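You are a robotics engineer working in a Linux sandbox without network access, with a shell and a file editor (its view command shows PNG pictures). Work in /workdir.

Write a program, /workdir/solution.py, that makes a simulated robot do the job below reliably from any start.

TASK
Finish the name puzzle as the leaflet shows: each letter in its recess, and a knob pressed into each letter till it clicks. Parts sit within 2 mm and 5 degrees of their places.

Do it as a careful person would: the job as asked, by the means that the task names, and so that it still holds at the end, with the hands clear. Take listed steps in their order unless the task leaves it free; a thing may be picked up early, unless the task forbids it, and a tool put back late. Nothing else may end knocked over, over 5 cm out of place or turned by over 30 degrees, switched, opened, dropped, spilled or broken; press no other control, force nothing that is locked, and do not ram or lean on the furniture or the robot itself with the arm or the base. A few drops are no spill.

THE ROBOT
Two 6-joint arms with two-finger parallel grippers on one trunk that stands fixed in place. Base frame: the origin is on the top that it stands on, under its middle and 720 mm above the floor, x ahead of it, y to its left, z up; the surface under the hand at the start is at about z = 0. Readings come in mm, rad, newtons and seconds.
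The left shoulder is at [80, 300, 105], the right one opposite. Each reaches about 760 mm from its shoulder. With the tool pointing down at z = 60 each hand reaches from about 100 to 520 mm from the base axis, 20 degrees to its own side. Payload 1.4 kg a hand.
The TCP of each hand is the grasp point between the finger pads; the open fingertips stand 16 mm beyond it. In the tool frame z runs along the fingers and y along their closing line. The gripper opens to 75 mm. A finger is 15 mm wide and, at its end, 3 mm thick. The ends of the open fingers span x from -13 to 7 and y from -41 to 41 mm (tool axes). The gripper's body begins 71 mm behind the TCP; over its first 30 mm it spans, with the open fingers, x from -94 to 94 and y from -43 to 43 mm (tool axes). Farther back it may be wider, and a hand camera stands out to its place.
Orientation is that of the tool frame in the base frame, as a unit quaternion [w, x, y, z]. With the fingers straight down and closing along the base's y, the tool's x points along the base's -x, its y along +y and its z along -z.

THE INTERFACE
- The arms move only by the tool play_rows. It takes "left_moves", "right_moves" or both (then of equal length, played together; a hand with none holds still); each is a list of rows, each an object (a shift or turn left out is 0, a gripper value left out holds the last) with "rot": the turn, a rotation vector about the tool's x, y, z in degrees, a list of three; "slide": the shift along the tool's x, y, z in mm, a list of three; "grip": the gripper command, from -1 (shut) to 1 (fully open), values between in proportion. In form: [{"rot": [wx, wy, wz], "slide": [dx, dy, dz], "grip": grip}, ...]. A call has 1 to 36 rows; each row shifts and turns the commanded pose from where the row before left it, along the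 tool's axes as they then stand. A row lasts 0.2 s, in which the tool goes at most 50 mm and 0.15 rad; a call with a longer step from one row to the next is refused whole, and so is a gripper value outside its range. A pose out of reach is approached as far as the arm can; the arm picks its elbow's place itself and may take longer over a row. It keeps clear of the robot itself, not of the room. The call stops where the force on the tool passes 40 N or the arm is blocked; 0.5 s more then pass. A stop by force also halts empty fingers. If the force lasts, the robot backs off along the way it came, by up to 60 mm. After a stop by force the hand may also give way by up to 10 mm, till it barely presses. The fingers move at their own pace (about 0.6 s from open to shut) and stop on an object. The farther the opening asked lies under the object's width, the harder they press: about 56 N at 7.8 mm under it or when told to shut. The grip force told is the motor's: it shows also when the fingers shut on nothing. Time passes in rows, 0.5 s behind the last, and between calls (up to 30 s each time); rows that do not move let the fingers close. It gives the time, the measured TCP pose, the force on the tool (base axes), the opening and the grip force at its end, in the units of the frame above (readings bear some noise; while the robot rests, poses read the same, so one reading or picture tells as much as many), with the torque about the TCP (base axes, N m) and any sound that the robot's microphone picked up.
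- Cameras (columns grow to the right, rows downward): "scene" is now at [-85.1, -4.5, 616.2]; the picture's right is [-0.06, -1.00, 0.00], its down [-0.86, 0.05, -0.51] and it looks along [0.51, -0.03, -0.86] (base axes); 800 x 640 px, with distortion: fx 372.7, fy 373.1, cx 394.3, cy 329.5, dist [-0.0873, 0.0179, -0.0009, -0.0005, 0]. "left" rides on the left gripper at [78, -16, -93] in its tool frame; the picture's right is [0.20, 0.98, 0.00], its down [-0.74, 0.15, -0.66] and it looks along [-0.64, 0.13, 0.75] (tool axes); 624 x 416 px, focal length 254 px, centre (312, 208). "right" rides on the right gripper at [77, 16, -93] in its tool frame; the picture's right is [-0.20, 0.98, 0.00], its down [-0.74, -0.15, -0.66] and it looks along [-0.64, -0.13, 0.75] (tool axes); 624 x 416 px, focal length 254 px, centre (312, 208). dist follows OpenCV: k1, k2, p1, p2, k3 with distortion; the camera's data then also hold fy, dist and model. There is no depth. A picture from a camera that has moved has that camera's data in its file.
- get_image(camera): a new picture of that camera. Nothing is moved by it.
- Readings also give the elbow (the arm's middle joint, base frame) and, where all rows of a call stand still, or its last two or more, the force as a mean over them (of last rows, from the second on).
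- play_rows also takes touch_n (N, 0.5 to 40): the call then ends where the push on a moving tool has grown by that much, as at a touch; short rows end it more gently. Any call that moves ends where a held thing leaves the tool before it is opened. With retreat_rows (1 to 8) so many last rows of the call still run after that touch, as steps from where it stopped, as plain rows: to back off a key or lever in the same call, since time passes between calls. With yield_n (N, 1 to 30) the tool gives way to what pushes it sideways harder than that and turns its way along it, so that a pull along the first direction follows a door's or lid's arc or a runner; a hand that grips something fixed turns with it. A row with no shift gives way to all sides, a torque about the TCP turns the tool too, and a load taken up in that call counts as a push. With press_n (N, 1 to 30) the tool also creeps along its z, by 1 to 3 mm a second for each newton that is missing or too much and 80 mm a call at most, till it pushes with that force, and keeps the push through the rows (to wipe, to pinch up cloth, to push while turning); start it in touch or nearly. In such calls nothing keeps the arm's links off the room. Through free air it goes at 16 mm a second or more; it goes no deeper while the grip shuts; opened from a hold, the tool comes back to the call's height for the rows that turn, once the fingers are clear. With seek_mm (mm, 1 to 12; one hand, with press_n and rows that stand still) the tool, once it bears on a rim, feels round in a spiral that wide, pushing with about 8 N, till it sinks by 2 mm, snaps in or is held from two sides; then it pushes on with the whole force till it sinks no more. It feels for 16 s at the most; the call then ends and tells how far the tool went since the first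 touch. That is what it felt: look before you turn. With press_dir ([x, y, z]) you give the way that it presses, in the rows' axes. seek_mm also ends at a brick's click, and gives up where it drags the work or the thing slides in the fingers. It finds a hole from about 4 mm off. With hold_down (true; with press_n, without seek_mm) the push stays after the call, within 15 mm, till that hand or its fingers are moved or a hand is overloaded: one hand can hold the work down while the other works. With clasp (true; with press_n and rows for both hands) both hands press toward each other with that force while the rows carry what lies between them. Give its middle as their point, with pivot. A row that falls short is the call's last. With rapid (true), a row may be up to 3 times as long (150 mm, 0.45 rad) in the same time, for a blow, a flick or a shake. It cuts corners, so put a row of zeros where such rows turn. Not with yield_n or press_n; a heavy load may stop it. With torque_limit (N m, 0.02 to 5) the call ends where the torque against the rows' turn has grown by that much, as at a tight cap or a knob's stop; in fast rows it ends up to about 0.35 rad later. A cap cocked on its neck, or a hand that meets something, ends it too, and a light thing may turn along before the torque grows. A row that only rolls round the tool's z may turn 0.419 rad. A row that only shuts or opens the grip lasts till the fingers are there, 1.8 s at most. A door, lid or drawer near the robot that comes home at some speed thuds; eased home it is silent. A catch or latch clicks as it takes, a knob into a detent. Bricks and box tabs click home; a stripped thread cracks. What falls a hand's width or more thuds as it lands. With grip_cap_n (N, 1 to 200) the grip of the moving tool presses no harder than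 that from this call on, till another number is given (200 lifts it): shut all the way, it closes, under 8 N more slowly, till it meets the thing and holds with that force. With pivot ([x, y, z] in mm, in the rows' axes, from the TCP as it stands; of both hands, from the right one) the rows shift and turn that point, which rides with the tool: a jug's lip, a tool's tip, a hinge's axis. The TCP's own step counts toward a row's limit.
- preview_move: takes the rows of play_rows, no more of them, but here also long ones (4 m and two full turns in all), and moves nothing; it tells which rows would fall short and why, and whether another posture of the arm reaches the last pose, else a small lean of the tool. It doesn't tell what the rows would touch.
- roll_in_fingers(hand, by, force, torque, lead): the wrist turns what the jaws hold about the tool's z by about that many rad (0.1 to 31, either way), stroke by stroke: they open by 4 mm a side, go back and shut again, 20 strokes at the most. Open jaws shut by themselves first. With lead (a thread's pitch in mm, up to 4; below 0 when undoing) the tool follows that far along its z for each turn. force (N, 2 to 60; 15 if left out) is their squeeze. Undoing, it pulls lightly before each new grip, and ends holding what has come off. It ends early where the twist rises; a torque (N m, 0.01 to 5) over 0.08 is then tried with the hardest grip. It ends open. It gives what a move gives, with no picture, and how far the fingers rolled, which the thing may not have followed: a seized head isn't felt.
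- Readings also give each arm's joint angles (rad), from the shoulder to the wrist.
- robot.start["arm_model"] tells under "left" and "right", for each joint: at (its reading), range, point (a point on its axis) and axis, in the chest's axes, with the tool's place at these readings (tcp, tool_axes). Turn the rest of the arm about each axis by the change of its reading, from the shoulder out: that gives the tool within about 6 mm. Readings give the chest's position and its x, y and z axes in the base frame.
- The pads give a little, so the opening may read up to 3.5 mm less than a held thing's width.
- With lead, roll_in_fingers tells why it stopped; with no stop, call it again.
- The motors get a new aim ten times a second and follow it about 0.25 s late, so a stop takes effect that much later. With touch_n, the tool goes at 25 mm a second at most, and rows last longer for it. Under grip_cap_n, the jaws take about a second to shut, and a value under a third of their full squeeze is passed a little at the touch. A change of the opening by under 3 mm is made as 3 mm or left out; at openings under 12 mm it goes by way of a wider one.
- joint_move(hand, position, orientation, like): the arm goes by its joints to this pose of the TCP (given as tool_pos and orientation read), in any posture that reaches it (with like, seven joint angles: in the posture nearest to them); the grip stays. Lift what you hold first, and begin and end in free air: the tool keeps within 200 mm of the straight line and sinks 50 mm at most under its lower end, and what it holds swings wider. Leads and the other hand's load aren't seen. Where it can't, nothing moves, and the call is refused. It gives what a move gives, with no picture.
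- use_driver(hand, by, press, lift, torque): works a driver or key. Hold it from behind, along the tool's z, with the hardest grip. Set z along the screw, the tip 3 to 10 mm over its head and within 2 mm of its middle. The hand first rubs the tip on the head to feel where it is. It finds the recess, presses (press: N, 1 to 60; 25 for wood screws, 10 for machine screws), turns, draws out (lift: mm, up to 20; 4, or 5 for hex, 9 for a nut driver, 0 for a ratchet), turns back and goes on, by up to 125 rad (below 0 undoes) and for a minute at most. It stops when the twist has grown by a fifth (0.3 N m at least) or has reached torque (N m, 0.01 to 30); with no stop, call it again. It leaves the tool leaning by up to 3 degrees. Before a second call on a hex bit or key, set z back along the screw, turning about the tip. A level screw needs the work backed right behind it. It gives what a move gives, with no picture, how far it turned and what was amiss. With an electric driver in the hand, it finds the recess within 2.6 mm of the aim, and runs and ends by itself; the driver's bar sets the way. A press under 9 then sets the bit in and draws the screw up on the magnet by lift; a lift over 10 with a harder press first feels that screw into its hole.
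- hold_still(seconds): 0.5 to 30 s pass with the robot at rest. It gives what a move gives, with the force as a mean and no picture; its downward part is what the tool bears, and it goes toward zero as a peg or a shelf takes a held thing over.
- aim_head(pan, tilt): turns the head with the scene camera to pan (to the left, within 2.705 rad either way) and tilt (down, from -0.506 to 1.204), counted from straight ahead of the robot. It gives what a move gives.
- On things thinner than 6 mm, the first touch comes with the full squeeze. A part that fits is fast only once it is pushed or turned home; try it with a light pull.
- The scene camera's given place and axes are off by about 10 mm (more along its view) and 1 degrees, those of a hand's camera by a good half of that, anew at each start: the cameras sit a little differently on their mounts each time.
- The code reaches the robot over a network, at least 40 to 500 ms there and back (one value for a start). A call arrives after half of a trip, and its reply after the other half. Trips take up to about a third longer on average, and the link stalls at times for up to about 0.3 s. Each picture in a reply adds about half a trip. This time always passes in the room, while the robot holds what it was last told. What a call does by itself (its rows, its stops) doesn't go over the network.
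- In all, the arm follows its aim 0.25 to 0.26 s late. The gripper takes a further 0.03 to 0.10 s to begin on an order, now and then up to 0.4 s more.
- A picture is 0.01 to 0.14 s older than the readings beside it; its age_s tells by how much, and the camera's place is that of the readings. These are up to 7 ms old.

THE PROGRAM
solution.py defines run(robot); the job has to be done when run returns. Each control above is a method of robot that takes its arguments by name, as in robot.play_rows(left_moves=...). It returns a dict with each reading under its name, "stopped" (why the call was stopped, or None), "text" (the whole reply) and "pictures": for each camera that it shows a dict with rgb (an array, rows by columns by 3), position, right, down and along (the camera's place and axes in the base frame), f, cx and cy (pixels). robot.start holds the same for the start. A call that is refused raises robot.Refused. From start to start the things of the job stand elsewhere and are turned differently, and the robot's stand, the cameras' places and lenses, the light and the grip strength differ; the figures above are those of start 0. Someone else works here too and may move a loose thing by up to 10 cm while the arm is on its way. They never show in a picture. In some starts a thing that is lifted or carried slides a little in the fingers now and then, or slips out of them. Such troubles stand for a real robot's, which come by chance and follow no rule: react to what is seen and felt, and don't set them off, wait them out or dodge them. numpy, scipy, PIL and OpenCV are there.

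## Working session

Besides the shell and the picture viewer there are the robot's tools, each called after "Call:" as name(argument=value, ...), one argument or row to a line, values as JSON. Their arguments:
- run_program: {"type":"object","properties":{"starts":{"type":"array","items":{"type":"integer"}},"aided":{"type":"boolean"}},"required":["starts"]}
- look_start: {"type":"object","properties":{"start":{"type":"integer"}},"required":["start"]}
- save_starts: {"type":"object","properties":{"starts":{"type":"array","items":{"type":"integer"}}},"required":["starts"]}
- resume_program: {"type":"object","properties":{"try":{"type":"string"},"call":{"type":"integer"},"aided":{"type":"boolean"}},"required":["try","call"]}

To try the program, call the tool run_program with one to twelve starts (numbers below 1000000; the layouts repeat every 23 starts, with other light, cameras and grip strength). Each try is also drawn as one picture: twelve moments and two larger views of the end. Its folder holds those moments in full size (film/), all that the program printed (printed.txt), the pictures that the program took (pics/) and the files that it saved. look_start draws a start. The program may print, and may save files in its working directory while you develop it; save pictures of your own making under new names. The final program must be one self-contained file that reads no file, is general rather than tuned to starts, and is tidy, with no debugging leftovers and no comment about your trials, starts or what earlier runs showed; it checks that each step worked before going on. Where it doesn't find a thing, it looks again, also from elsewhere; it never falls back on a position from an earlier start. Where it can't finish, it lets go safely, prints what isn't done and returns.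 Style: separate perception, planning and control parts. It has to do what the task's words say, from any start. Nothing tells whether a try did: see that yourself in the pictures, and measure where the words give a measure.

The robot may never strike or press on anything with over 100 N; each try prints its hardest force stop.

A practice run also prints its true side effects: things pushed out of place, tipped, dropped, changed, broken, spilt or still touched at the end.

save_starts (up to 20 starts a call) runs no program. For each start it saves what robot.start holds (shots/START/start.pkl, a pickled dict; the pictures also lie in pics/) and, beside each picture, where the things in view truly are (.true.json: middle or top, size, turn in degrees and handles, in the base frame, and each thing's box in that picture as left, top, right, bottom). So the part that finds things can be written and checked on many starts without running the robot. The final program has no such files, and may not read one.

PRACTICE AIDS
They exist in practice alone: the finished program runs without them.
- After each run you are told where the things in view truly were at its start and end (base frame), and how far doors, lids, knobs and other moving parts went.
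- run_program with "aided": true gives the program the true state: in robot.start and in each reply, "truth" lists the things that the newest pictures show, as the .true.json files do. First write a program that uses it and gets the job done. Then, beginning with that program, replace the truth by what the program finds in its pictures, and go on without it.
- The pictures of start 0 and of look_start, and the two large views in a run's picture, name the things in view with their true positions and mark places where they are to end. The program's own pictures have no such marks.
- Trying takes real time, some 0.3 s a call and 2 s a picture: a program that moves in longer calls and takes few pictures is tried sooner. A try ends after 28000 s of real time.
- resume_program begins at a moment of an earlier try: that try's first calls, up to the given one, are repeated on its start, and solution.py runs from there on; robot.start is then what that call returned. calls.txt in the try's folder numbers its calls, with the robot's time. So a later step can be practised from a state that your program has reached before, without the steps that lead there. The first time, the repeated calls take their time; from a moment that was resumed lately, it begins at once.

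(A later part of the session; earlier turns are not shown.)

```bash
cd /workdir; ls; ls dev dev/src runs; cat dev/build.sh; cat dev/src/10_geometry.py dev/src/20_models.py
```

```text
__pycache__
dev
pics
runs
shots
solution.py
start0
dev:
b1.py
b2.py
basefits.pkl
basefits2.pkl
build.sh
c1.py
c2.py
c3.py
c4.py
dump.py
e1.py
e2.py
e3.py
e4.py
e5.py
f1.py
g1.py
g2.py
g3.py
kin.py
lib.py
lst.py
m1.png
m2.png
mont.py
r1.py
r2.py
r3.py
s1.py
src
t1.py
vis0.py
xlib.py

dev/src:
10_geometry.py
20_models.py
30_perception.py
40_parts.py
50_planning.py
70_control.py
80_job.py
95_dev.py

runs:
002_start1
004_start0
005_start11
006_start11
007_start24
008_start24
009_start24
010_start0
010_start12
011_start11
011_start14
011_start15
011_start19
011_start21
011_start3
011_start6
011_start9
#!/bin/bash
# build.sh [extra file]   -> solution.py with dev hooks ;  build.sh final -> without
cd /workdir
if [ "$1" = final ]; then cat dev/src/[1-8]*.py | grep -v '#DEV$' > solution.py
else cat dev/src/*.py > dev/lib.py; cat dev/lib.py $1 > solution.py; fi
python -m py_compile solution.py && wc -l solution.py
"""Finish the name puzzle: each letter into its recess, then a knob into each letter.

Lengths are in mm and angles in rad.  A pose is a 4 x 4 matrix, in the robot's base frame
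unless something else is said; most helpers also take stacks of poses.

The file has five parts: geometry and models, perception, planning, control, and the job.
"""
import itertools
from dataclasses import dataclass

import cv2
import numpy as np
from scipy.ndimage import map_coordinates
from scipy.optimize import least_squares
from scipy.spatial.transform import Rotation

# ======================================================================================
# Geometry
# ======================================================================================

X, Y, Z = np.eye(3)
DEG = np.pi / 180
invert = np.linalg.inv


def length(vectors):
    return np.linalg.norm(vectors, axis=-1)


def unit(vectors):
    return vectors / np.maximum(length(vectors), 1e-12)[..., None]


def shift(offset):
    """The pose that only shifts."""
    offset = np.asarray(offset, float)
    result = np.tile(np.eye(4), offset.shape[:-1] + (1, 1))
    result[..., :3, 3] = offset
    return result


def turn(axis, angle):
    """The pose that only turns about a unit axis."""
    cross = np.zeros((4, 4))
    cross[:3, :3] = np.cross(np.eye(3), axis)
    angle = np.asarray(angle, float)[..., None, None]
    return np.eye(4) + np.sin(angle) * cross + (1 - np.cos(angle)) * (cross @ cross)


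def twist(vector):
    """The pose of a shift and a rotation vector."""
    vector = np.asarray(vector, float)
    return shift(vector[:3]) @ turn(unit(vector[3:]), length(vector[3:]))


def untwist(pose):
    """The shift and the rotation vector of a pose."""
    return np.concatenate([pose[..., :3, 3], Rotation.from_matrix(pose[..., :3, :3]).as_rotvec()], axis=-1)


def carry(pose, points):
    """Points given in a pose's frame, in the frame around it."""
    points = np.asarray(points, float)
    if pose.ndim == 2:
        return points @ pose[:3, :3].T + pose[:3, 3]
    if points.ndim == 1:
        return pose[..., :3, :3] @ points + pose[..., :3, 3]
    return points @ np.swapaxes(pose[..., :3, :3], -1, -2) + pose[..., None, :3, 3]


def place(pose):
    return pose[..., :3, 3]


def heading(pose):
    return np.arctan2(pose[..., 1, 0], pose[..., 0, 0])


def raised(pose, height):
    return shift(height * Z) @ pose


def at_height(points, z):
    """Points of a plane, given a third coordinate."""
    points = np.asarray(points, float)
    return np.concatenate([points[..., :2], np.broadcast_to(z, points.shape[:-1])[..., None]], axis=-1)


def between(start, end, shares):
    """Poses on the straight way from one pose to another."""
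    step = untwist(invert(start) @ end)
    return start @ shift(np.multiply.outer(shares, step[:3])) @ turn(unit(step[3:]), np.multiply(shares, length(step[3:])))


def rectangle(left, right, near, far):
    return np.array([(left, near), (right, near), (right, far), (left, far)], float)


def circle(count):
    angles = np.arange(count) * 2 * np.pi / count
    return np.stack([np.cos(angles), np.sin(angles)], axis=1)


def sides(polygon):
    """Directions, outward normals and lengths of an anticlockwise polygon's sides."""
    steps = np.roll(polygon, -1, axis=0) - polygon
    along = unit(steps)
    return along, along[:, ::-1] * [1, -1], length(steps)


def grown(polygon, margin):
    normals = sides(polygon)[1]
    before = np.roll(normals, 1, axis=0)
    return polygon + margin * (normals + before) / (1 + (normals * before).sum(1))[:, None]


def along_sides(polygon, spacing, from_corner):
    """Points along a polygon, off its corners, with their sides' directions and normals."""
    rows = []
    for corner, along, normal, size in zip(polygon, *sides(polygon)):
        count = max(1, int((size - 2 * from_corner) / spacing) + 1)
        for distance in size / 2 + spacing * (np.arange(count) - (count - 1) / 2):
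            rows.append((corner + distance * along, along, normal))
    return np.moveaxis(np.array(rows), 1, 0)


def depth_in(polygon, points):
    """How far points lie inside a polygon; below zero outside."""
    outline = polygon.astype(np.float32)
    return np.array([cv2.pointPolygonTest(outline, (float(p[0]), float(p[1])), True) for p in points])


# ======================================================================================
# Models: the robot
# ======================================================================================

HANDS = ("left", "right")
SIDE = {"left": 1.0, "right": -1.0}
FINGERS_DOWN = np.diag([-1.0, 1.0, -1.0, 1.0])
FULL_OPENING = 75.0

# Joints: yaw, shoulder, elbow, wrist pitch, wrist side, roll.
JOINT_LOW = np.array([-2.5, -1.536, 0.035, -1.536, -1.536, -2.059])
JOINT_HIGH = np.array([2.5, 2.059, 3.054, 1.536, 1.536, 2.059])
SHOULDER = np.array([20.0, 0.0, 105.0])
UPPER_ARM = 264.0
FOREARM = np.array([245.0, 0.0, 60.0])
WRIST_LINK = 74.0
WRIST_TO_TCP = np.array([44.0, 0.0, 166.3])

# A finger in the tool frame, with y counted outward from its pad.
FINGER_OUTER_EDGE = np.array([(7.26, 2.56, 16.12), (7.32, 7.42, -11.38), (7.65, 25.4, -55.44)])
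FINGER_PAD_EDGE = np.array([(6.54, 0.1, 16.03), (-4.75, -0.09, 15.59), (-53.73, 1.53, -41.0)])
FINGER_BALLS = np.array(
    [(x, 1.3, 14.7, 1.3) for x in (5.6, 1.0, -3.8)]
    + [(x, y, z, y) for xs, y, z in (((5, -2, -8), 1.9, 10), ((4.5, -4, -12), 2.5, 4), ((4, -7, -18), 3.3, -4),
                                     ((3, -11, -26), 4.5, -14), ((0, -18, -36), 7.5, -28), ((-3, -30, -58), 11, -44),
                                     ((-5, -45, -84), 13, -60)) for x in xs])


def arm_foot(hand):
    return np.array([60.0, 300.0 * SIDE[hand], 0.0])


def link_poses(hand, joints):
    """Poses of the upper arm, the forearm, the wrist and the tool."""
    yaw, shoulder, elbow, pitch, side, roll = np.moveaxis(joints, -1, 0)
    upper = shift(arm_foot(hand)) @ turn(Z, yaw) @ shift(SHOULDER) @ turn(Y, shoulder)
    fore = upper @ shift(UPPER_ARM * Z) @ turn(Y, elbow - np.pi / 2)
    wrist = fore @ shift(FOREARM) @ turn(Y, pitch - np.pi / 2) @ shift(-WRIST_LINK * Z)
    return upper, fore, wrist, wrist @ turn(X, side) @ turn(Z, roll) @ FINGERS_DOWN @ shift(WRIST_TO_TCP)


def tool_pose(hand, joints):
    return link_poses(hand, joints)[3]


def solve_joints(hand, tool):
    """Joint angles for a tool pose, whatever the joints' ranges; NaN beyond the arm's length."""
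    x, y, z = np.moveaxis(carry(tool, -WRIST_TO_TCP) - arm_foot(hand), -1, 0)
    yaw = np.arctan2(y, x)
    rest = turn(Z, -yaw) @ tool @ FINGERS_DOWN
    side = -np.arcsin(np.clip(rest[..., 1, 2], -1, 1))
    lean = np.arctan2(rest[..., 0, 2], rest[..., 2, 2])
    roll = np.arctan2(rest[..., 1, 0], rest[..., 1, 1])
    out = np.hypot(x, y) - SHOULDER[0] + WRIST_LINK * np.sin(lean)
    up = z - SHOULDER[2] + WRIST_LINK * np.cos(lean)
    span = np.hypot(out, up)
    cosine = (UPPER_ARM ** 2 + span ** 2 - length(FOREARM) ** 2) / (2 * UPPER_ARM * span)
    shoulder = np.arctan2(out, up) - np.arccos(np.where(np.abs(cosine) < 0.99, cosine, np.nan))
    slope = np.arctan2(FOREARM[2], FOREARM[0]) - np.arctan2(up - UPPER_ARM * np.cos(shoulder),
                                                            out - UPPER_ARM * np.sin(shoulder))
    return np.stack([yaw, shoulder, slope - shoulder + np.pi / 2, lean - slope + np.pi / 2, side, roll], axis=-1)


def joint_room(joints):
    """The least angle left to the end of a joint's range."""
    return np.nan_to_num(np.minimum(joints - JOINT_LOW, JOINT_HIGH - joints).min(axis=-1), nan=-1.0)


def finger_points(points, side, opening):
    """Points of the finger on one side, in the tool frame."""
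    return points[:, :3] * [1, side, 1] + side * opening / 2 * Y


def finger_balls(opening):
    """Balls (x, y, z, radius) that cover both fingers, in the tool frame."""
    return np.vstack([np.c_[finger_points(FINGER_BALLS, side, opening), FINGER_BALLS[:, 3]] for side in (-1, 1)])


def body_balls(hand):
    """Balls that cover the gripper's body and its camera, in the tool frame."""
    side = SIDE[hand]
    return np.array([(x, y, -79, 11) for x in (0, -44, -84) for y in (-35, 0, 35)]
                    + [(-44, 0, z, 32) for z in (-105, -135, -166)]
                    + [(-78, 0, -100, 16), (84, -16 * side, -102, 24), (45, -8 * side, -112, 9), (15, 0, -116, 9)], float)


WRIST_BALLS = np.array([(0, 0, WRIST_LINK, 42), (52, 0, 0, 42), (62, 0, 15, 40)], float)
FOREARM_BALLS = np.array([(0, 0, 0, 55), (80, 0, 30, 45), (165, 0, 45, 42)], float)

# ======================================================================================
# Models: the puzzle and its work place
# ======================================================================================

# A letter's frame lies in the middle of its underside, x along the name and y up the letter.
NAME = "HAZEL"
OUTLINES = {name: np.array(points, float) for name, points in {
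    "H": [(-23, -28), (-8, -28), (-8, -7.6), (8, -7.6), (8, -28), (23, -28), (23, 28), (8, 28), (8, 7.6), (-8, 7.6),
          (-8, 28), (-23, 28)],
    "A": [(-26, -28), (-10.6, -28), (-7.4, -17.6), (7.4, -17.6), (10.6, -28), (26, -28), (9, 28), (-9, 28)],
    "Z": [(-22, -28), (22, -28), (22, -14), (-2, -14), (22, 14.8), (22, 28), (-22, 28), (-22, 14), (2, 14), (-22, -14.8)],
    "E": [(-21, -28), (21, -28), (21, -14.8), (-6, -14.8), (-6, -6.6), (15, -6.6), (15, 6.6), (-6, 6.6), (-6, 14.8),
          (21, 14.8), (21, 28), (-21, 28)],
    "L": [(-20, -28), (20, -28), (20, -12.8), (-4, -12.8), (-4, 28), (-20, 28)]}.items()}
HOLES = {"H": (0.0, 0.0), "A": (0.0, 16.0), "Z": (0.0, 0.0), "E": (-12.0, 0.0), "L": (-12.0, -7.0)}
LETTER_THICKNESS = 15.0
# Range of hue, and the saturations from which a colour begins to count and counts fully.
COLOURS = {"H": (338, 372, 0.35, 0.55), "A": (12, 39, 0.55, 0.72), "Z": (40, 66, 0.45, 0.65),
           "E": (85, 165, 0.18, 0.34), "L": (205, 242, 0.38, 0.55)}

# The base's frame lies in the middle of its top, with its axes like those of a seated letter.
RECESS_PLACES = {"H": -128.0, "A": -61.0, "Z": 5.0, "E": 69.0, "L": 131.0}
RECESS_DEPTH = 4.25
RECESS_RIM = 0.95
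RECESS_CHAMFER = 0.55
BASE_TOP = 18.0
BASE_OUTLINE = rectangle(-175, 175, -46, 46)
BOARD_TOP = 6.0
BOARD_OUTLINE = rectangle(-420, 420, -140, 100)
STOP_TOP = 16.0
STOPS_OUTLINE = rectangle(-181, 181, -52, 52)
STAND_PLACES = np.array([(-375, -40), (-375, 0), (-375, 40), (375, -20), (375, 20)], float)
STAND_OUTLINE = rectangle(-8, 8, -8, 8)
# A higher table overhangs the board; the leaflet leans back on it.
SHELF_FRONT = 90.0
SHELF_UNDERSIDE, SHELF_TOP = 105.0, 140.0
LEAFLET_FOOT, LEAFLET_LEAN = 105.0, 36 * DEG

# A knob's frame lies in the middle of its head, with z toward the peg.  Profile: (z, radius).
KNOB_PROFILE = np.array([(-6.5, 4.0), (-5.5, 5.5), (-3.5, 6.5), (3.0, 6.5), (4.5, 6.2), (6.0, 4.6), (7.5, 4.2),
                         (12.5, 5.2), (13.5, 5.2), (13.5, 3.0), (20.6, 3.0), (21.5, 2.2)])
HEAD_RADIUS = 6.5
KNOB_SHOULDER = 13.5
KNOB_TIP = 21.5
KNOB_DROOP = 7 * DEG


def seat_pose(base, name):
    """The pose of a letter that lies in its recess."""
    return base @ shift([RECESS_PLACES[name], 0, -RECESS_DEPTH])


def lying_knob(head, direction, droop=KNOB_DROOP):
    """The pose of a knob whose peg points in a direction of the table and droops."""
    return shift(head) @ turn(Z, direction) @ turn(Y, np.pi / 2 + np.asarray(droop))


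@dataclass(eq=False)
class Part:
    """A letter, under its name, or a knob."""
    name: str
    pose: np.ndarray
    done: bool = False

    @property
    def is_knob(self):
        return self.name == "knob"

    def shell(self):
        """Points that span the part, in its own frame."""
        if self.is_knob:
            return np.vstack([at_height(circle(12) * radius, z) for z, radius in KNOB_PROFILE])
        return np.vstack([at_height(OUTLINES[self.name], z) for z in (0, LETTER_THICKNESS)])

    def balls(self):
        """Balls that cover the part, in its own frame."""
        if self.is_knob:
            return np.array([(0, 0, 0, 6.5), (0, 0, 10.5, 5), (0, 0, 18.5, 3)], float)
        points = along_sides(grown(OUTLINES[self.name], -2), 10, 0)[0]
        return np.c_[at_height(points, 2.0), np.full(len(points), 2.0)]


class Workplace:
    """What is known of the table: the base, the parts, and other things that lie about."""

    def __init__(self, base):
        self.base = base
        self.letters = {}
        self.knobs = []
        self.clutter = []

    @property
    def parts(self):
        return list(self.letters.values()) + self.knobs

    def on_table(self, outline):
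        """An outline of the base's frame in the table's coordinates."""
        return carry(self.base, at_height(outline, 0))[..., :2]

    def floor(self, points, margin=0.0):
        """The height of what lies under points: the table, the board or the base."""
        local = carry(invert(self.base), at_height(points, BASE_TOP))[..., :2]

        def over(outline):
            return np.all((local > outline[0] - margin) & (local < outline[2] + margin), axis=-1)
        return np.where(over(BASE_OUTLINE), BASE_TOP, np.where(over(BOARD_OUTLINE), BOARD_TOP, 0.0))

    def in_work_area(self, points):
        local = carry(invert(self.base), points)
        return (np.abs(local[..., 0]) < 580) & (local[..., 1] > -230) & (local[..., 1] < 190)
```

```bash
cd /workdir; cat dev/src/30_perception.py dev/src/40_parts.py
```

```text
# ======================================================================================
# Perception: pictures, and fitting a model's edges to them
# ======================================================================================


def blurred(image, sigma):
    return cv2.GaussianBlur(image, (0, 0), sigma)


def fill(image, polygon, value=1):
    """Paint a polygon whose corners need not be whole pixels."""
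    cv2.fillPoly(image, [np.round(np.clip(polygon, -9999, 9999) * 16).astype(np.int32)], value, shift=4)


def hull(points):
    return cv2.convexHull(np.asarray(points, np.float32))[:, 0]


def lookup(image, pixels):
    """The picture's values between its pixels."""
    if image.ndim == 3:
        return np.stack([lookup(image[..., channel], pixels) for channel in range(image.shape[2])], axis=-1)
    return map_coordinates(image, [pixels[..., 1], pixels[..., 0]], order=1, mode="nearest")


def stated_pose(picture):
    """The camera's pose as its picture states it."""
    pose = shift(picture["position"])
    pose[:3, :3] = Rotation.from_matrix(np.c_[picture["right"], picture["down"], picture["along"]]).as_matrix()
    return pose


class Lens:
    """Turns points of a camera's frame into pixels, and knows which pixels are hidden."""

    def __init__(self, picture):
        self.focal = np.array([picture["f"], picture.get("fy", picture["f"])])
        self.centre = np.array([picture["cx"], picture["cy"]], float)
        self.distortion = np.array(picture.get("dist", np.zeros(5)), float)
        self.hidden = np.zeros(picture["rgb"].shape[:2], np.uint8)

    def project(self, points):
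        x, y = np.moveaxis(points[..., :2] / np.maximum(points[..., 2:], 1.0), -1, 0)
        if self.distortion.any():
            k1, k2, p1, p2, k3 = self.distortion
            square = np.minimum(x * x + y * y, 2.5)
            gain = 1 + square * (k1 + square * (k2 + square * k3))
            x, y = (x * gain + 2 * p1 * x * y + p2 * (square + 2 * x * x),
                    y * gain + 2 * p2 * x * y + p1 * (square + 2 * y * y))
        return np.stack([x, y], axis=-1) * self.focal + self.centre

    def shows(self, pixels, border=4):
        size = np.array(self.hidden.shape[::-1])
        whole = np.clip(np.round(pixels), 0, size - 1).astype(int)
        inside = np.all((pixels >= border) & (pixels < size - border), axis=-1)
        return inside & (self.hidden[whole[..., 1], whole[..., 0]] == 0)

    def hide_hand(self, mount, opening, margin=3):
        """Mark what the fingers and the gripper's body cover."""
        outer, pad = FINGER_OUTER_EDGE, FINGER_PAD_EDGE
        root = np.array([(7.6, 28, -62), (7.6, 2, -62), (-80, 2, -62)])
        pieces = [finger_points(np.vstack(piece), side, opening) for side in (-1, 1)
                  for piece in ((outer[:2], pad), (outer[1:], pad[2:], [(7, 0.8, -11)], root))]
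        pieces.append(np.array([(x, y, z) for x in (7.6, -80) for y in (-60, 60) for z in (-61, -90)]))
        self.hidden[:] = 0
        for piece in pieces:
            fill(self.hidden, hull(self.project(carry(invert(mount), piece))))
        self.hidden = cv2.dilate(self.hidden, cv2.getStructuringElement(cv2.MORPH_ELLIPSE, (2 * margin + 1,) * 2))


class View(Lens):
    """A picture with the pose of its camera."""

    def __init__(self, picture, pose):
        super().__init__(picture)
        self.rgb = picture["rgb"].astype(np.float32)
        self.smooth = blurred(self.rgb, 0.7)
        self.pose = pose
        self.eye = place(pose)

    def pixels(self, points):
        return self.project(carry(invert(self.pose), points))

    def sees(self, points):
        return self.shows(self.pixels(points))

    def scale(self, point):
        """Pixels for each mm at a point."""
        return self.focal[0] / max(carry(invert(self.pose), point)[2], 1.0)

    def on_plane(self, pixels, z):
        """Where the rays of pixels meet a level plane; for a lens without distortion."""
        rays = at_height((pixels - self.centre) / self.focal, 1.0) @ self.pose[:3, :3].T
        return self.eye + rays * ((z - self.eye[2]) / np.minimum(rays[..., 2], -1e-6))[..., None]

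    def flattened(self, image, frame, half_size, cell=1.0):
        """An image redrawn in the xy plane of a frame, and where it is to be seen."""
        xs, ys = (np.arange(-half, half + cell / 2, cell) for half in half_size)
        pixels = self.pixels(carry(frame, at_height(np.dstack(np.meshgrid(xs, ys)), 0))).astype(np.float32)
        return cv2.remap(image, pixels, None, cv2.INTER_LINEAR, borderMode=cv2.BORDER_REPLICATE), self.shows(pixels)

    def colour(self, name):
        """How much each pixel has the colour of a letter, from 0 to 1."""
        low, high, faint, full = COLOURS[name]
        hue, saturation, value = cv2.split(cv2.cvtColor(self.smooth / 255, cv2.COLOR_RGB2HSV))
        off_hue = np.abs((hue - (low + high) / 2 + 180) % 360 - 180) - (high - low) / 2
        return (np.clip(0.5 - off_hue / 6, 0, 1) * np.clip((saturation - faint) / (full - faint), 0, 1)
                * np.clip((value - 0.08) / 0.08, 0, 1))

    def edge_normals(self, pose, points, along, outward):
        """Pixels of edge points, and the edges' normals there on their outward side."""
        pixels = self.pixels(carry(pose, points))
        normals = unit(self.pixels(carry(pose, points + 0.1 * along)) - pixels)[:, ::-1] * [1, -1]
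        towards = self.pixels(carry(pose, points + 0.1 * outward)) - pixels
        return pixels, normals * np.sign((normals * towards).sum(1))[:, None]


def slopes(image, pixels, normals, reach):
    """The image's slope across edges, at steps of half a pixel within a reach of them."""
    steps = np.arange(-reach, reach + 0.1, 0.5)
    line = pixels[:, None] + steps[:, None] * normals[:, None]
    sideways = (normals[:, ::-1] * [1, -1])[:, None] * 0.8
    return np.gradient(sum(lookup(image, line + k * sideways) for k in (-1, 0, 1)) / 3, 0.5, axis=1)


def strongest(response):
    """Offsets and heights of the peaks in rows of responses that were taken by slopes()."""
    rows = np.arange(len(response))
    best = np.clip(response.argmax(1), 1, response.shape[1] - 2)
    before, peak, after = (response[rows, best + k] for k in (-1, 0, 1))
    fraction = np.clip(0.5 * (before - after) / np.minimum(before - 2 * peak + after, -1e-9), -1, 1)
    return (best + fraction - (response.shape[1] - 1) / 2) / 2, peak


@dataclass
class Edges:
    """Model points, and how far along its normal the picture's edge lies from each."""
    points: np.ndarray
    normals: np.ndarray
    offsets: np.ndarray
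    found: np.ndarray
    on_outline: np.ndarray


@dataclass
class Fit:
    """A fitted pose; support is the share of the edge points in sight that agree with it."""
    pose: np.ndarray
    information: np.ndarray
    support: float
    count: int


def trust(shifts, turns):
    """The information matrix of a pose that is known within so many mm and rad."""
    return np.diag(1 / np.r_[np.broadcast_to(shifts, 3), np.broadcast_to(turns, 3)] ** 2)


def trust_moved(information, relative):
    """A frame's information matrix, for a frame that stands at a pose relative to it."""
    rotation, adjoint = relative[:3, :3], np.zeros((6, 6))
    adjoint[:3, :3] = adjoint[3:, 3:] = rotation
    adjoint[:3, 3:] = np.cross(np.eye(3), place(relative)) @ rotation
    return adjoint.T @ information @ adjoint


def fit_pose(view, pose, measure, reaches, prior, expected=None):
    """Move a pose until the model's edges lie on the picture's, searching ever closer.

    measure(pose, reach) gives the Edges.  The prior holds the pose near the expected one.
    Blur makes outlines look wider or narrower; that is fitted along with the pose.
    """
    expected = pose if expected is None else expected
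    weights_of_prior = np.zeros((7, 7))
    weights_of_prior[:6, :6], weights_of_prior[6, 6] = prior, 1 / 0.3 ** 2
    for reach in reaches:
        edges = measure(pose, reach)
        if edges.found.sum() < 8:
            return Fit(pose, np.zeros((6, 6)), 0.0, 0)
        pixels = view.pixels(carry(pose, edges.points))
        moved = [view.pixels(carry(pose @ twist(step), edges.points)) for step in 1e-4 * np.eye(6)]
        jacobian = np.c_[((np.array(moved) - pixels) * edges.normals).sum(2).T / 1e-4, edges.on_outline]
        drift = np.r_[untwist(invert(expected) @ pose), 0]
        errors, noise = edges.offsets, max(0.7, reach / 3)
        for _ in range(5):
            weights = edges.found / (1 + (errors / max(0.4, reach / 4)) ** 2) / noise ** 2
            information = jacobian.T @ (jacobian * weights[:, None])
            step = np.linalg.solve(information + weights_of_prior,
                                   jacobian.T @ (weights * edges.offsets) - weights_of_prior @ drift)
            errors = edges.offsets - jacobian @ step
        pose = pose @ twist(step[:6])
    agree = edges.found & (np.abs(errors) < 0.8)
    return Fit(pose, information[:6, :6], agree.mean(), int(agree.sum()))


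# ======================================================================================
# Perception: the fingers and the base, and the calibration that they give
# ======================================================================================


def finger_edges(opening):
    """Points on the open fingers' outlines, with the edges' directions and outward sides."""
    outer, pad = FINGER_OUTER_EDGE, FINGER_PAD_EDGE
    end = (outer[0] + pad[0]) / 2
    pieces = [(outer[0], outer[1], np.linspace(0.08, 0.92, 10), Y), (outer[1], outer[2], np.linspace(0.08, 0.85, 10), Y),
              (pad[1], pad[2], np.linspace(0.05, 0.6, 10), -Y), (pad[0], pad[1], (0.35, 0.65), -Y),
              (end - Y / 2, end + Y / 2, (0.3, 0.5, 0.7), Z)]
    rows = np.array([(a + share * (b - a), unit(b - a), outward) for a, b, shares, outward in pieces for share in shares])
    return [np.vstack([finger_points(rows[:, k], side, opening * (k == 0)) for side in (-1, 1)]) for k in range(3)]


def find_mount(pictures, stated_mount, opening):
    """The camera's pose on the tool, from the outlines of the open fingers."""
    view = View(pictures[0], np.eye(4))
    brightness = np.mean([blurred(picture["rgb"].max(2).astype(np.float32), 0.8) for picture in pictures], axis=0)
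    soft = np.log(blurred(brightness, 1.5) + 15)
    gradient = np.dstack(np.gradient(soft)[::-1])
    points, along, outward = finger_edges(opening)
    tool = invert(stated_mount)
    normals = view.edge_normals(tool, points, along, outward)[1]
    across = np.arange(-16, 17, 1.5)
    trials = shift(list(itertools.product(across, across, np.arange(-24, 25, 4)))) @ tool
    scores = np.clip((lookup(gradient, view.project(carry(trials, points))) * normals).sum(2), -0.12, 0.12).sum(1)

    def measure(pose, reach):
        pixels, normals = view.edge_normals(pose, points, along, outward)
        offsets, peaks = strongest(slopes(brightness, pixels, normals, reach))
        return Edges(points, normals, offsets, peaks > 3, np.zeros(len(points)))
    fit = fit_pose(view, trials[scores.argmax()], measure, (5, 3, 2, 2), trust(20, 0.008))
    return invert(fit.pose) if fit.support > 0.6 else None


def find_base_roughly(view):
    """The base in a wide view: a bright strip with the darker board all round it."""
    brightness = np.log(view.smooth[..., 0] + 20)
    template = np.full((70, 200), -1.0, np.float32)
    template[12:58, 12:188] = 1
    template -= template.mean()
    best = (0.45, None)
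    for angle in np.arange(-24, 25, 3) * DEG:
        frame = shift([280, 0, BASE_TOP]) @ turn(Z, angle - np.pi / 2)
        flat, seen = view.flattened(brightness, frame, (700, 200), 2.0)
        flat[~seen] = np.median(flat[seen])
        _, score, _, corner = cv2.minMaxLoc(cv2.matchTemplate(flat, template, cv2.TM_CCOEFF_NORMED))
        if score > best[0]:
            best = (score, frame @ shift([2 * corner[0] + 199 - 700, 2 * corner[1] + 69 - 200, 0]))
    return best[1]


def recess_walls(names, eye):
    """Tops, feet and directions of the recesses' walls that an eye sees, in the base's frame."""
    rows = []
    for name in names:
        rim = grown(OUTLINES[name], RECESS_RIM) + [RECESS_PLACES[name], 0]
        points, along, normals = along_sides(rim, 2.0, 3.0)
        feet = at_height(points - RECESS_CHAMFER * normals, -RECESS_DEPTH)
        facing = ((eye[:2] - points) * normals).sum(1) < -0.05 * eye[2]
        free = depth_in(rim, feet + (eye - feet) * RECESS_DEPTH / (eye[2] + RECESS_DEPTH)) > 0.9
        rows.append(np.stack([at_height(points, 0), feet, at_height(along, 0)])[:, facing & free])
    return np.concatenate(rows, axis=1)


def fit_base(view, base, names, reaches, prior, expected=None):
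    """Fit the base to the dark walls of its empty recesses."""
    def measure(pose, reach):
        tops, feet, along = recess_walls(names, carry(invert(pose), view.eye))
        shown = view.sees(carry(pose, tops)) & view.sees(carry(pose, feet))
        tops, feet, along = tops[shown], feet[shown], along[shown]
        middles = (tops + feet) / 2
        pixels, normals = view.edge_normals(pose, middles, along, feet - tops)
        half = np.maximum(((view.pixels(carry(pose, feet)) - pixels) * normals).sum(1), 1)[:, None] * normals
        blue = view.smooth[..., 2]
        offsets, peaks = strongest(slopes(blue, pixels + half, normals, reach) - slopes(blue, pixels - half, normals, reach))
        return Edges(middles, normals, offsets, peaks > 10, np.zeros(len(middles)))
    return fit_pose(view, base, measure, reaches, prior, expected)


def find_base(view, guess):
    """The empty base in a hand camera's view, from a guess that may be some centimetres off."""
    flat, seen = view.flattened(np.log(view.rgb[..., 2] + 20), guess, (240, 110))
    lines = blurred(np.minimum(cv2.morphologyEx(flat, cv2.MORPH_BLACKHAT, np.ones((9, 9))), 0.8) * seen, 2).astype(np.float32)
    tops, feet, _ = recess_walls(NAME, carry(invert(guess), view.eye))
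    best = (-1.0, guess)
    for angle, size in itertools.product(np.arange(-9, 9.1, 1.5) * DEG, (0.92, 0.96, 1.0, 1.04, 1.08)):
        cells = np.round(carry(turn(Z, angle), (tops + feet) / 2)[:, :2] * size + [180, 60]).astype(int)
        template = np.zeros((121, 361), np.float32)
        template[np.clip(cells[:, 1], 0, 120), np.clip(cells[:, 0], 0, 360)] = 1
        _, score, _, corner = cv2.minMaxLoc(cv2.matchTemplate(lines, template, cv2.TM_CCORR))
        if score > best[0]:
            pose = guess @ shift([corner[0] - 60, corner[1] - 50, 0]) @ turn(Z, angle)
            pose[:3, 3] = view.eye + (place(pose) - view.eye) / size
            best = (score, pose)
    return fit_base(view, best[1], NAME, (12, 8, 5, 3, 2, 2), trust(60, 0.2))


class Calibration:
    """The errors of both arms' joint readings, estimated together with the base's pose.

    Each joint has an offset, a gain and some play; each tool has a small offset.
    """
    MIDDLE = np.array([0.0, 0.2, 1.8, 1.1, 0.0, 0.0])
    ARM_SPREAD = np.r_[np.full(6, 0.035), np.full(6, 0.012), np.full(6, 0.002), 1.5, 1.5, 3.0, np.full(3, 0.004)]
    SPREAD = np.r_[ARM_SPREAD, ARM_SPREAD, 15.0, 15.0, 0.04]

    def __init__(self, rough_base):
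        self.rough_base = rough_base
        self.values = np.zeros(len(self.SPREAD))
        self.sightings = {hand: [] for hand in HANDS}

    def terms(self, hand):
        return self.values[:48].reshape(2, 4, 6)[HANDS.index(hand)]

    @property
    def base(self):
        x, y, angle = self.values[48:]
        return self.rough_base @ shift([x, y, 0]) @ turn(Z, angle)

    def error(self, hand, joints, trend):
        """What to add to joint readings; trend is the way that each joint last moved."""
        offset, gain, play, _ = self.terms(hand)
        return offset + gain * (joints - self.MIDDLE) + play * trend

    def tool_offset(self, hand):
        return twist(self.terms(hand)[3])

    def add(self, hand, readings, trend, tool_on_base, information):
        """Note where a tool stood in the base's frame at these joint readings."""
        covariance = 4 * invert(information + trust(100, 1)) + invert(trust(0.7, 0.003))
        self.sightings[hand].append((readings, trend, tool_on_base, np.linalg.cholesky(invert(covariance)).T))

    def solve(self):
        def residuals(scaled):
            self.values = scaled * self.SPREAD
            errors = [scaled]
            for hand in filter(self.sightings.get, HANDS):
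                readings, trends, tools, weights = map(np.array, zip(*self.sightings[hand]))
                model = tool_pose(hand, readings + self.error(hand, readings, trends)) @ self.tool_offset(hand)
                errors.append((weights @ untwist(invert(self.base @ tools) @ model)[..., None]).ravel())
            return np.concatenate(errors)
        result = least_squares(residuals, self.values / self.SPREAD, loss="soft_l1", f_scale=2.5, ftol=1e-4)
        self.values = result.x * self.SPREAD


# ======================================================================================
# Perception: letters
# ======================================================================================


def letter_outline(name, eye, with_foot):
    """Edge points of a letter for an eye in its frame, and which of them border on other things."""
    outline = OUTLINES[name]
    points, along, normals = along_sides(outline, 2.0, 1.5)
    steepness = ((eye[:2] - points) * normals).sum(1) / (eye[2] - LETTER_THICKNESS)

    def passes_by(z):
        beside = at_height(points + 1.5 * normals, z)
        shares = (np.linspace(0, LETTER_THICKNESS, 5) - z) / (eye[2] - z)
        return np.all([depth_in(outline, beside + share * (eye - beside)) < -0.5 for share in shares], axis=0)
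    far = (steepness <= 0) & passes_by(LETTER_THICKNESS)
    near = (steepness > 0) & passes_by(0.0) & with_foot
    inner = ~far & (np.abs(steepness) > 0.2)
    index = np.r_[np.flatnonzero(far), np.flatnonzero(near), np.flatnonzero(inner)]
    heights = np.repeat([LETTER_THICKNESS, 0.0, LETTER_THICKNESS], [far.sum(), near.sum(), inner.sum()])
    on_outline = np.arange(len(index)) < far.sum() + near.sum()
    return at_height(points[index], heights), at_height(along[index], 0), at_height(normals[index], 0), on_outline


def fit_letter(view, name, pose, reaches, prior, with_foot=True, expected=None):
    """Fit a letter to the border of its colour and, once close, to the edges of its top."""
    colour = blurred(view.colour(name), 0.8)

    def measure(pose, reach):
        points, along, outward, on_outline = letter_outline(name, carry(invert(pose), view.eye), with_foot)
        keep = view.sees(carry(pose, points)) & (on_outline | (reach < 4))
        pixels, normals = view.edge_normals(pose, points[keep], along[keep], outward[keep])
        contrast = length(slopes(view.smooth, pixels, normals, reach))
        fading = np.sqrt(np.maximum(-slopes(colour, pixels, normals, reach), 0))
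        offsets, peaks = strongest(contrast * np.where(on_outline[keep, None], 2 * fading, 1))
        found = (peaks > 4) & (lookup(colour, pixels + (offsets[:, None] - 2.5) * normals) > 0.25)
        return Edges(points[keep], normals, offsets, found, on_outline[keep])
    return fit_pose(view, pose, measure, reaches, prior, expected)


def letter_template(name, angle, sweep, cell, half):
    """A letter seen in its top's plane, where its foot seems swept aside: 1 on it, -1 beside it."""
    top = carry(turn(Z, angle), at_height(OUTLINES[name], 0))[:, :2]
    body = np.zeros((2 * half + 1,) * 2, np.uint8)
    for share in np.linspace(0, 1, 6):
        fill(body, (top + share * sweep) / cell + half)
    return ((2.0 * body - cv2.dilate(body, np.ones((11, 11)))) / body.sum()).astype(np.float32)


def find_letter(view, name, workplace, near, radius):
    """The best fit of a letter that lies within a radius of a place, or None."""
    cell, half, window = 1.5, 38, 50
    frame = shift(at_height(near, BOARD_TOP + LETTER_THICKNESS))
    colour, seen = view.flattened(view.colour(name), frame, (radius + window * cell,) * 2, cell)
    evidence = ((2 * colour - 1) * seen).astype(np.float32)
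    heaps = (cv2.blur(colour * seen, (27, 27)) - cv2.blur(colour * seen, (91, 91)))[window:-window, window:-window]
    trials = []
    for _ in range(4):
        _, height, _, (column, row) = cv2.minMaxLoc(heaps)
        cv2.circle(heaps, (column, row), 22, 0.0, -1)
        spot = place(frame) + [column * cell - radius, row * cell - radius, 0]
        if height < 0.12 or not workplace.in_work_area(spot):
            continue
        patch = evidence[row:row + 2 * window + 1, column:column + 2 * window + 1]
        sweep = (view.eye - spot)[:2] * LETTER_THICKNESS / (view.eye[2] - BOARD_TOP)
        for angle in np.arange(0, 360, 8) * DEG:
            scores = cv2.matchTemplate(patch, letter_template(name, angle, sweep, cell, half), cv2.TM_CCORR)
            _, score, _, corner = cv2.minMaxLoc(scores)
            offset = at_height((np.array(corner) + half - window) * cell, -LETTER_THICKNESS)
            trials.append((score, shift(spot + offset) @ turn(Z, angle)))
    fits = []
    for score, pose in sorted(trials, key=lambda trial: -trial[0])[:4]:
        if score > 0.25:
            reach = np.clip(round(5 * view.scale(place(pose))), 3, 9)
            fits.append(fit_letter(view, name, pose, (reach, reach, 4, 3, 2, 2), trust((20, 20, 4), (0.1, 0.1, 0.3))))
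    fits = [fit for fit in fits if fit.support > 0.55 and fit.count >= 45]
    return max(fits, key=lambda fit: fit.count * fit.support, default=None)


def find_clutter(view, workplace):
    """Outlines of brightly coloured heaps on the table that are too big for a letter."""
    saturation = cv2.cvtColor(view.smooth / 255, cv2.COLOR_RGB2HSV)[..., 1]
    frame = workplace.base @ shift([0, -110, 12])
    flat, seen = view.flattened(saturation, frame, (760, 190), 2.0)
    vivid = cv2.morphologyEx(((flat > 0.62) & seen).astype(np.uint8), cv2.MORPH_OPEN, np.ones((11, 11)))
    outlines = cv2.findContours(vivid, cv2.RETR_EXTERNAL, cv2.CHAIN_APPROX_SIMPLE)[0]
    return [carry(frame, at_height(hull(outline) * 2 - [760, 190], 0))[:, :2]
            for outline in outlines if cv2.contourArea(outline) * 4 > 6000]
```

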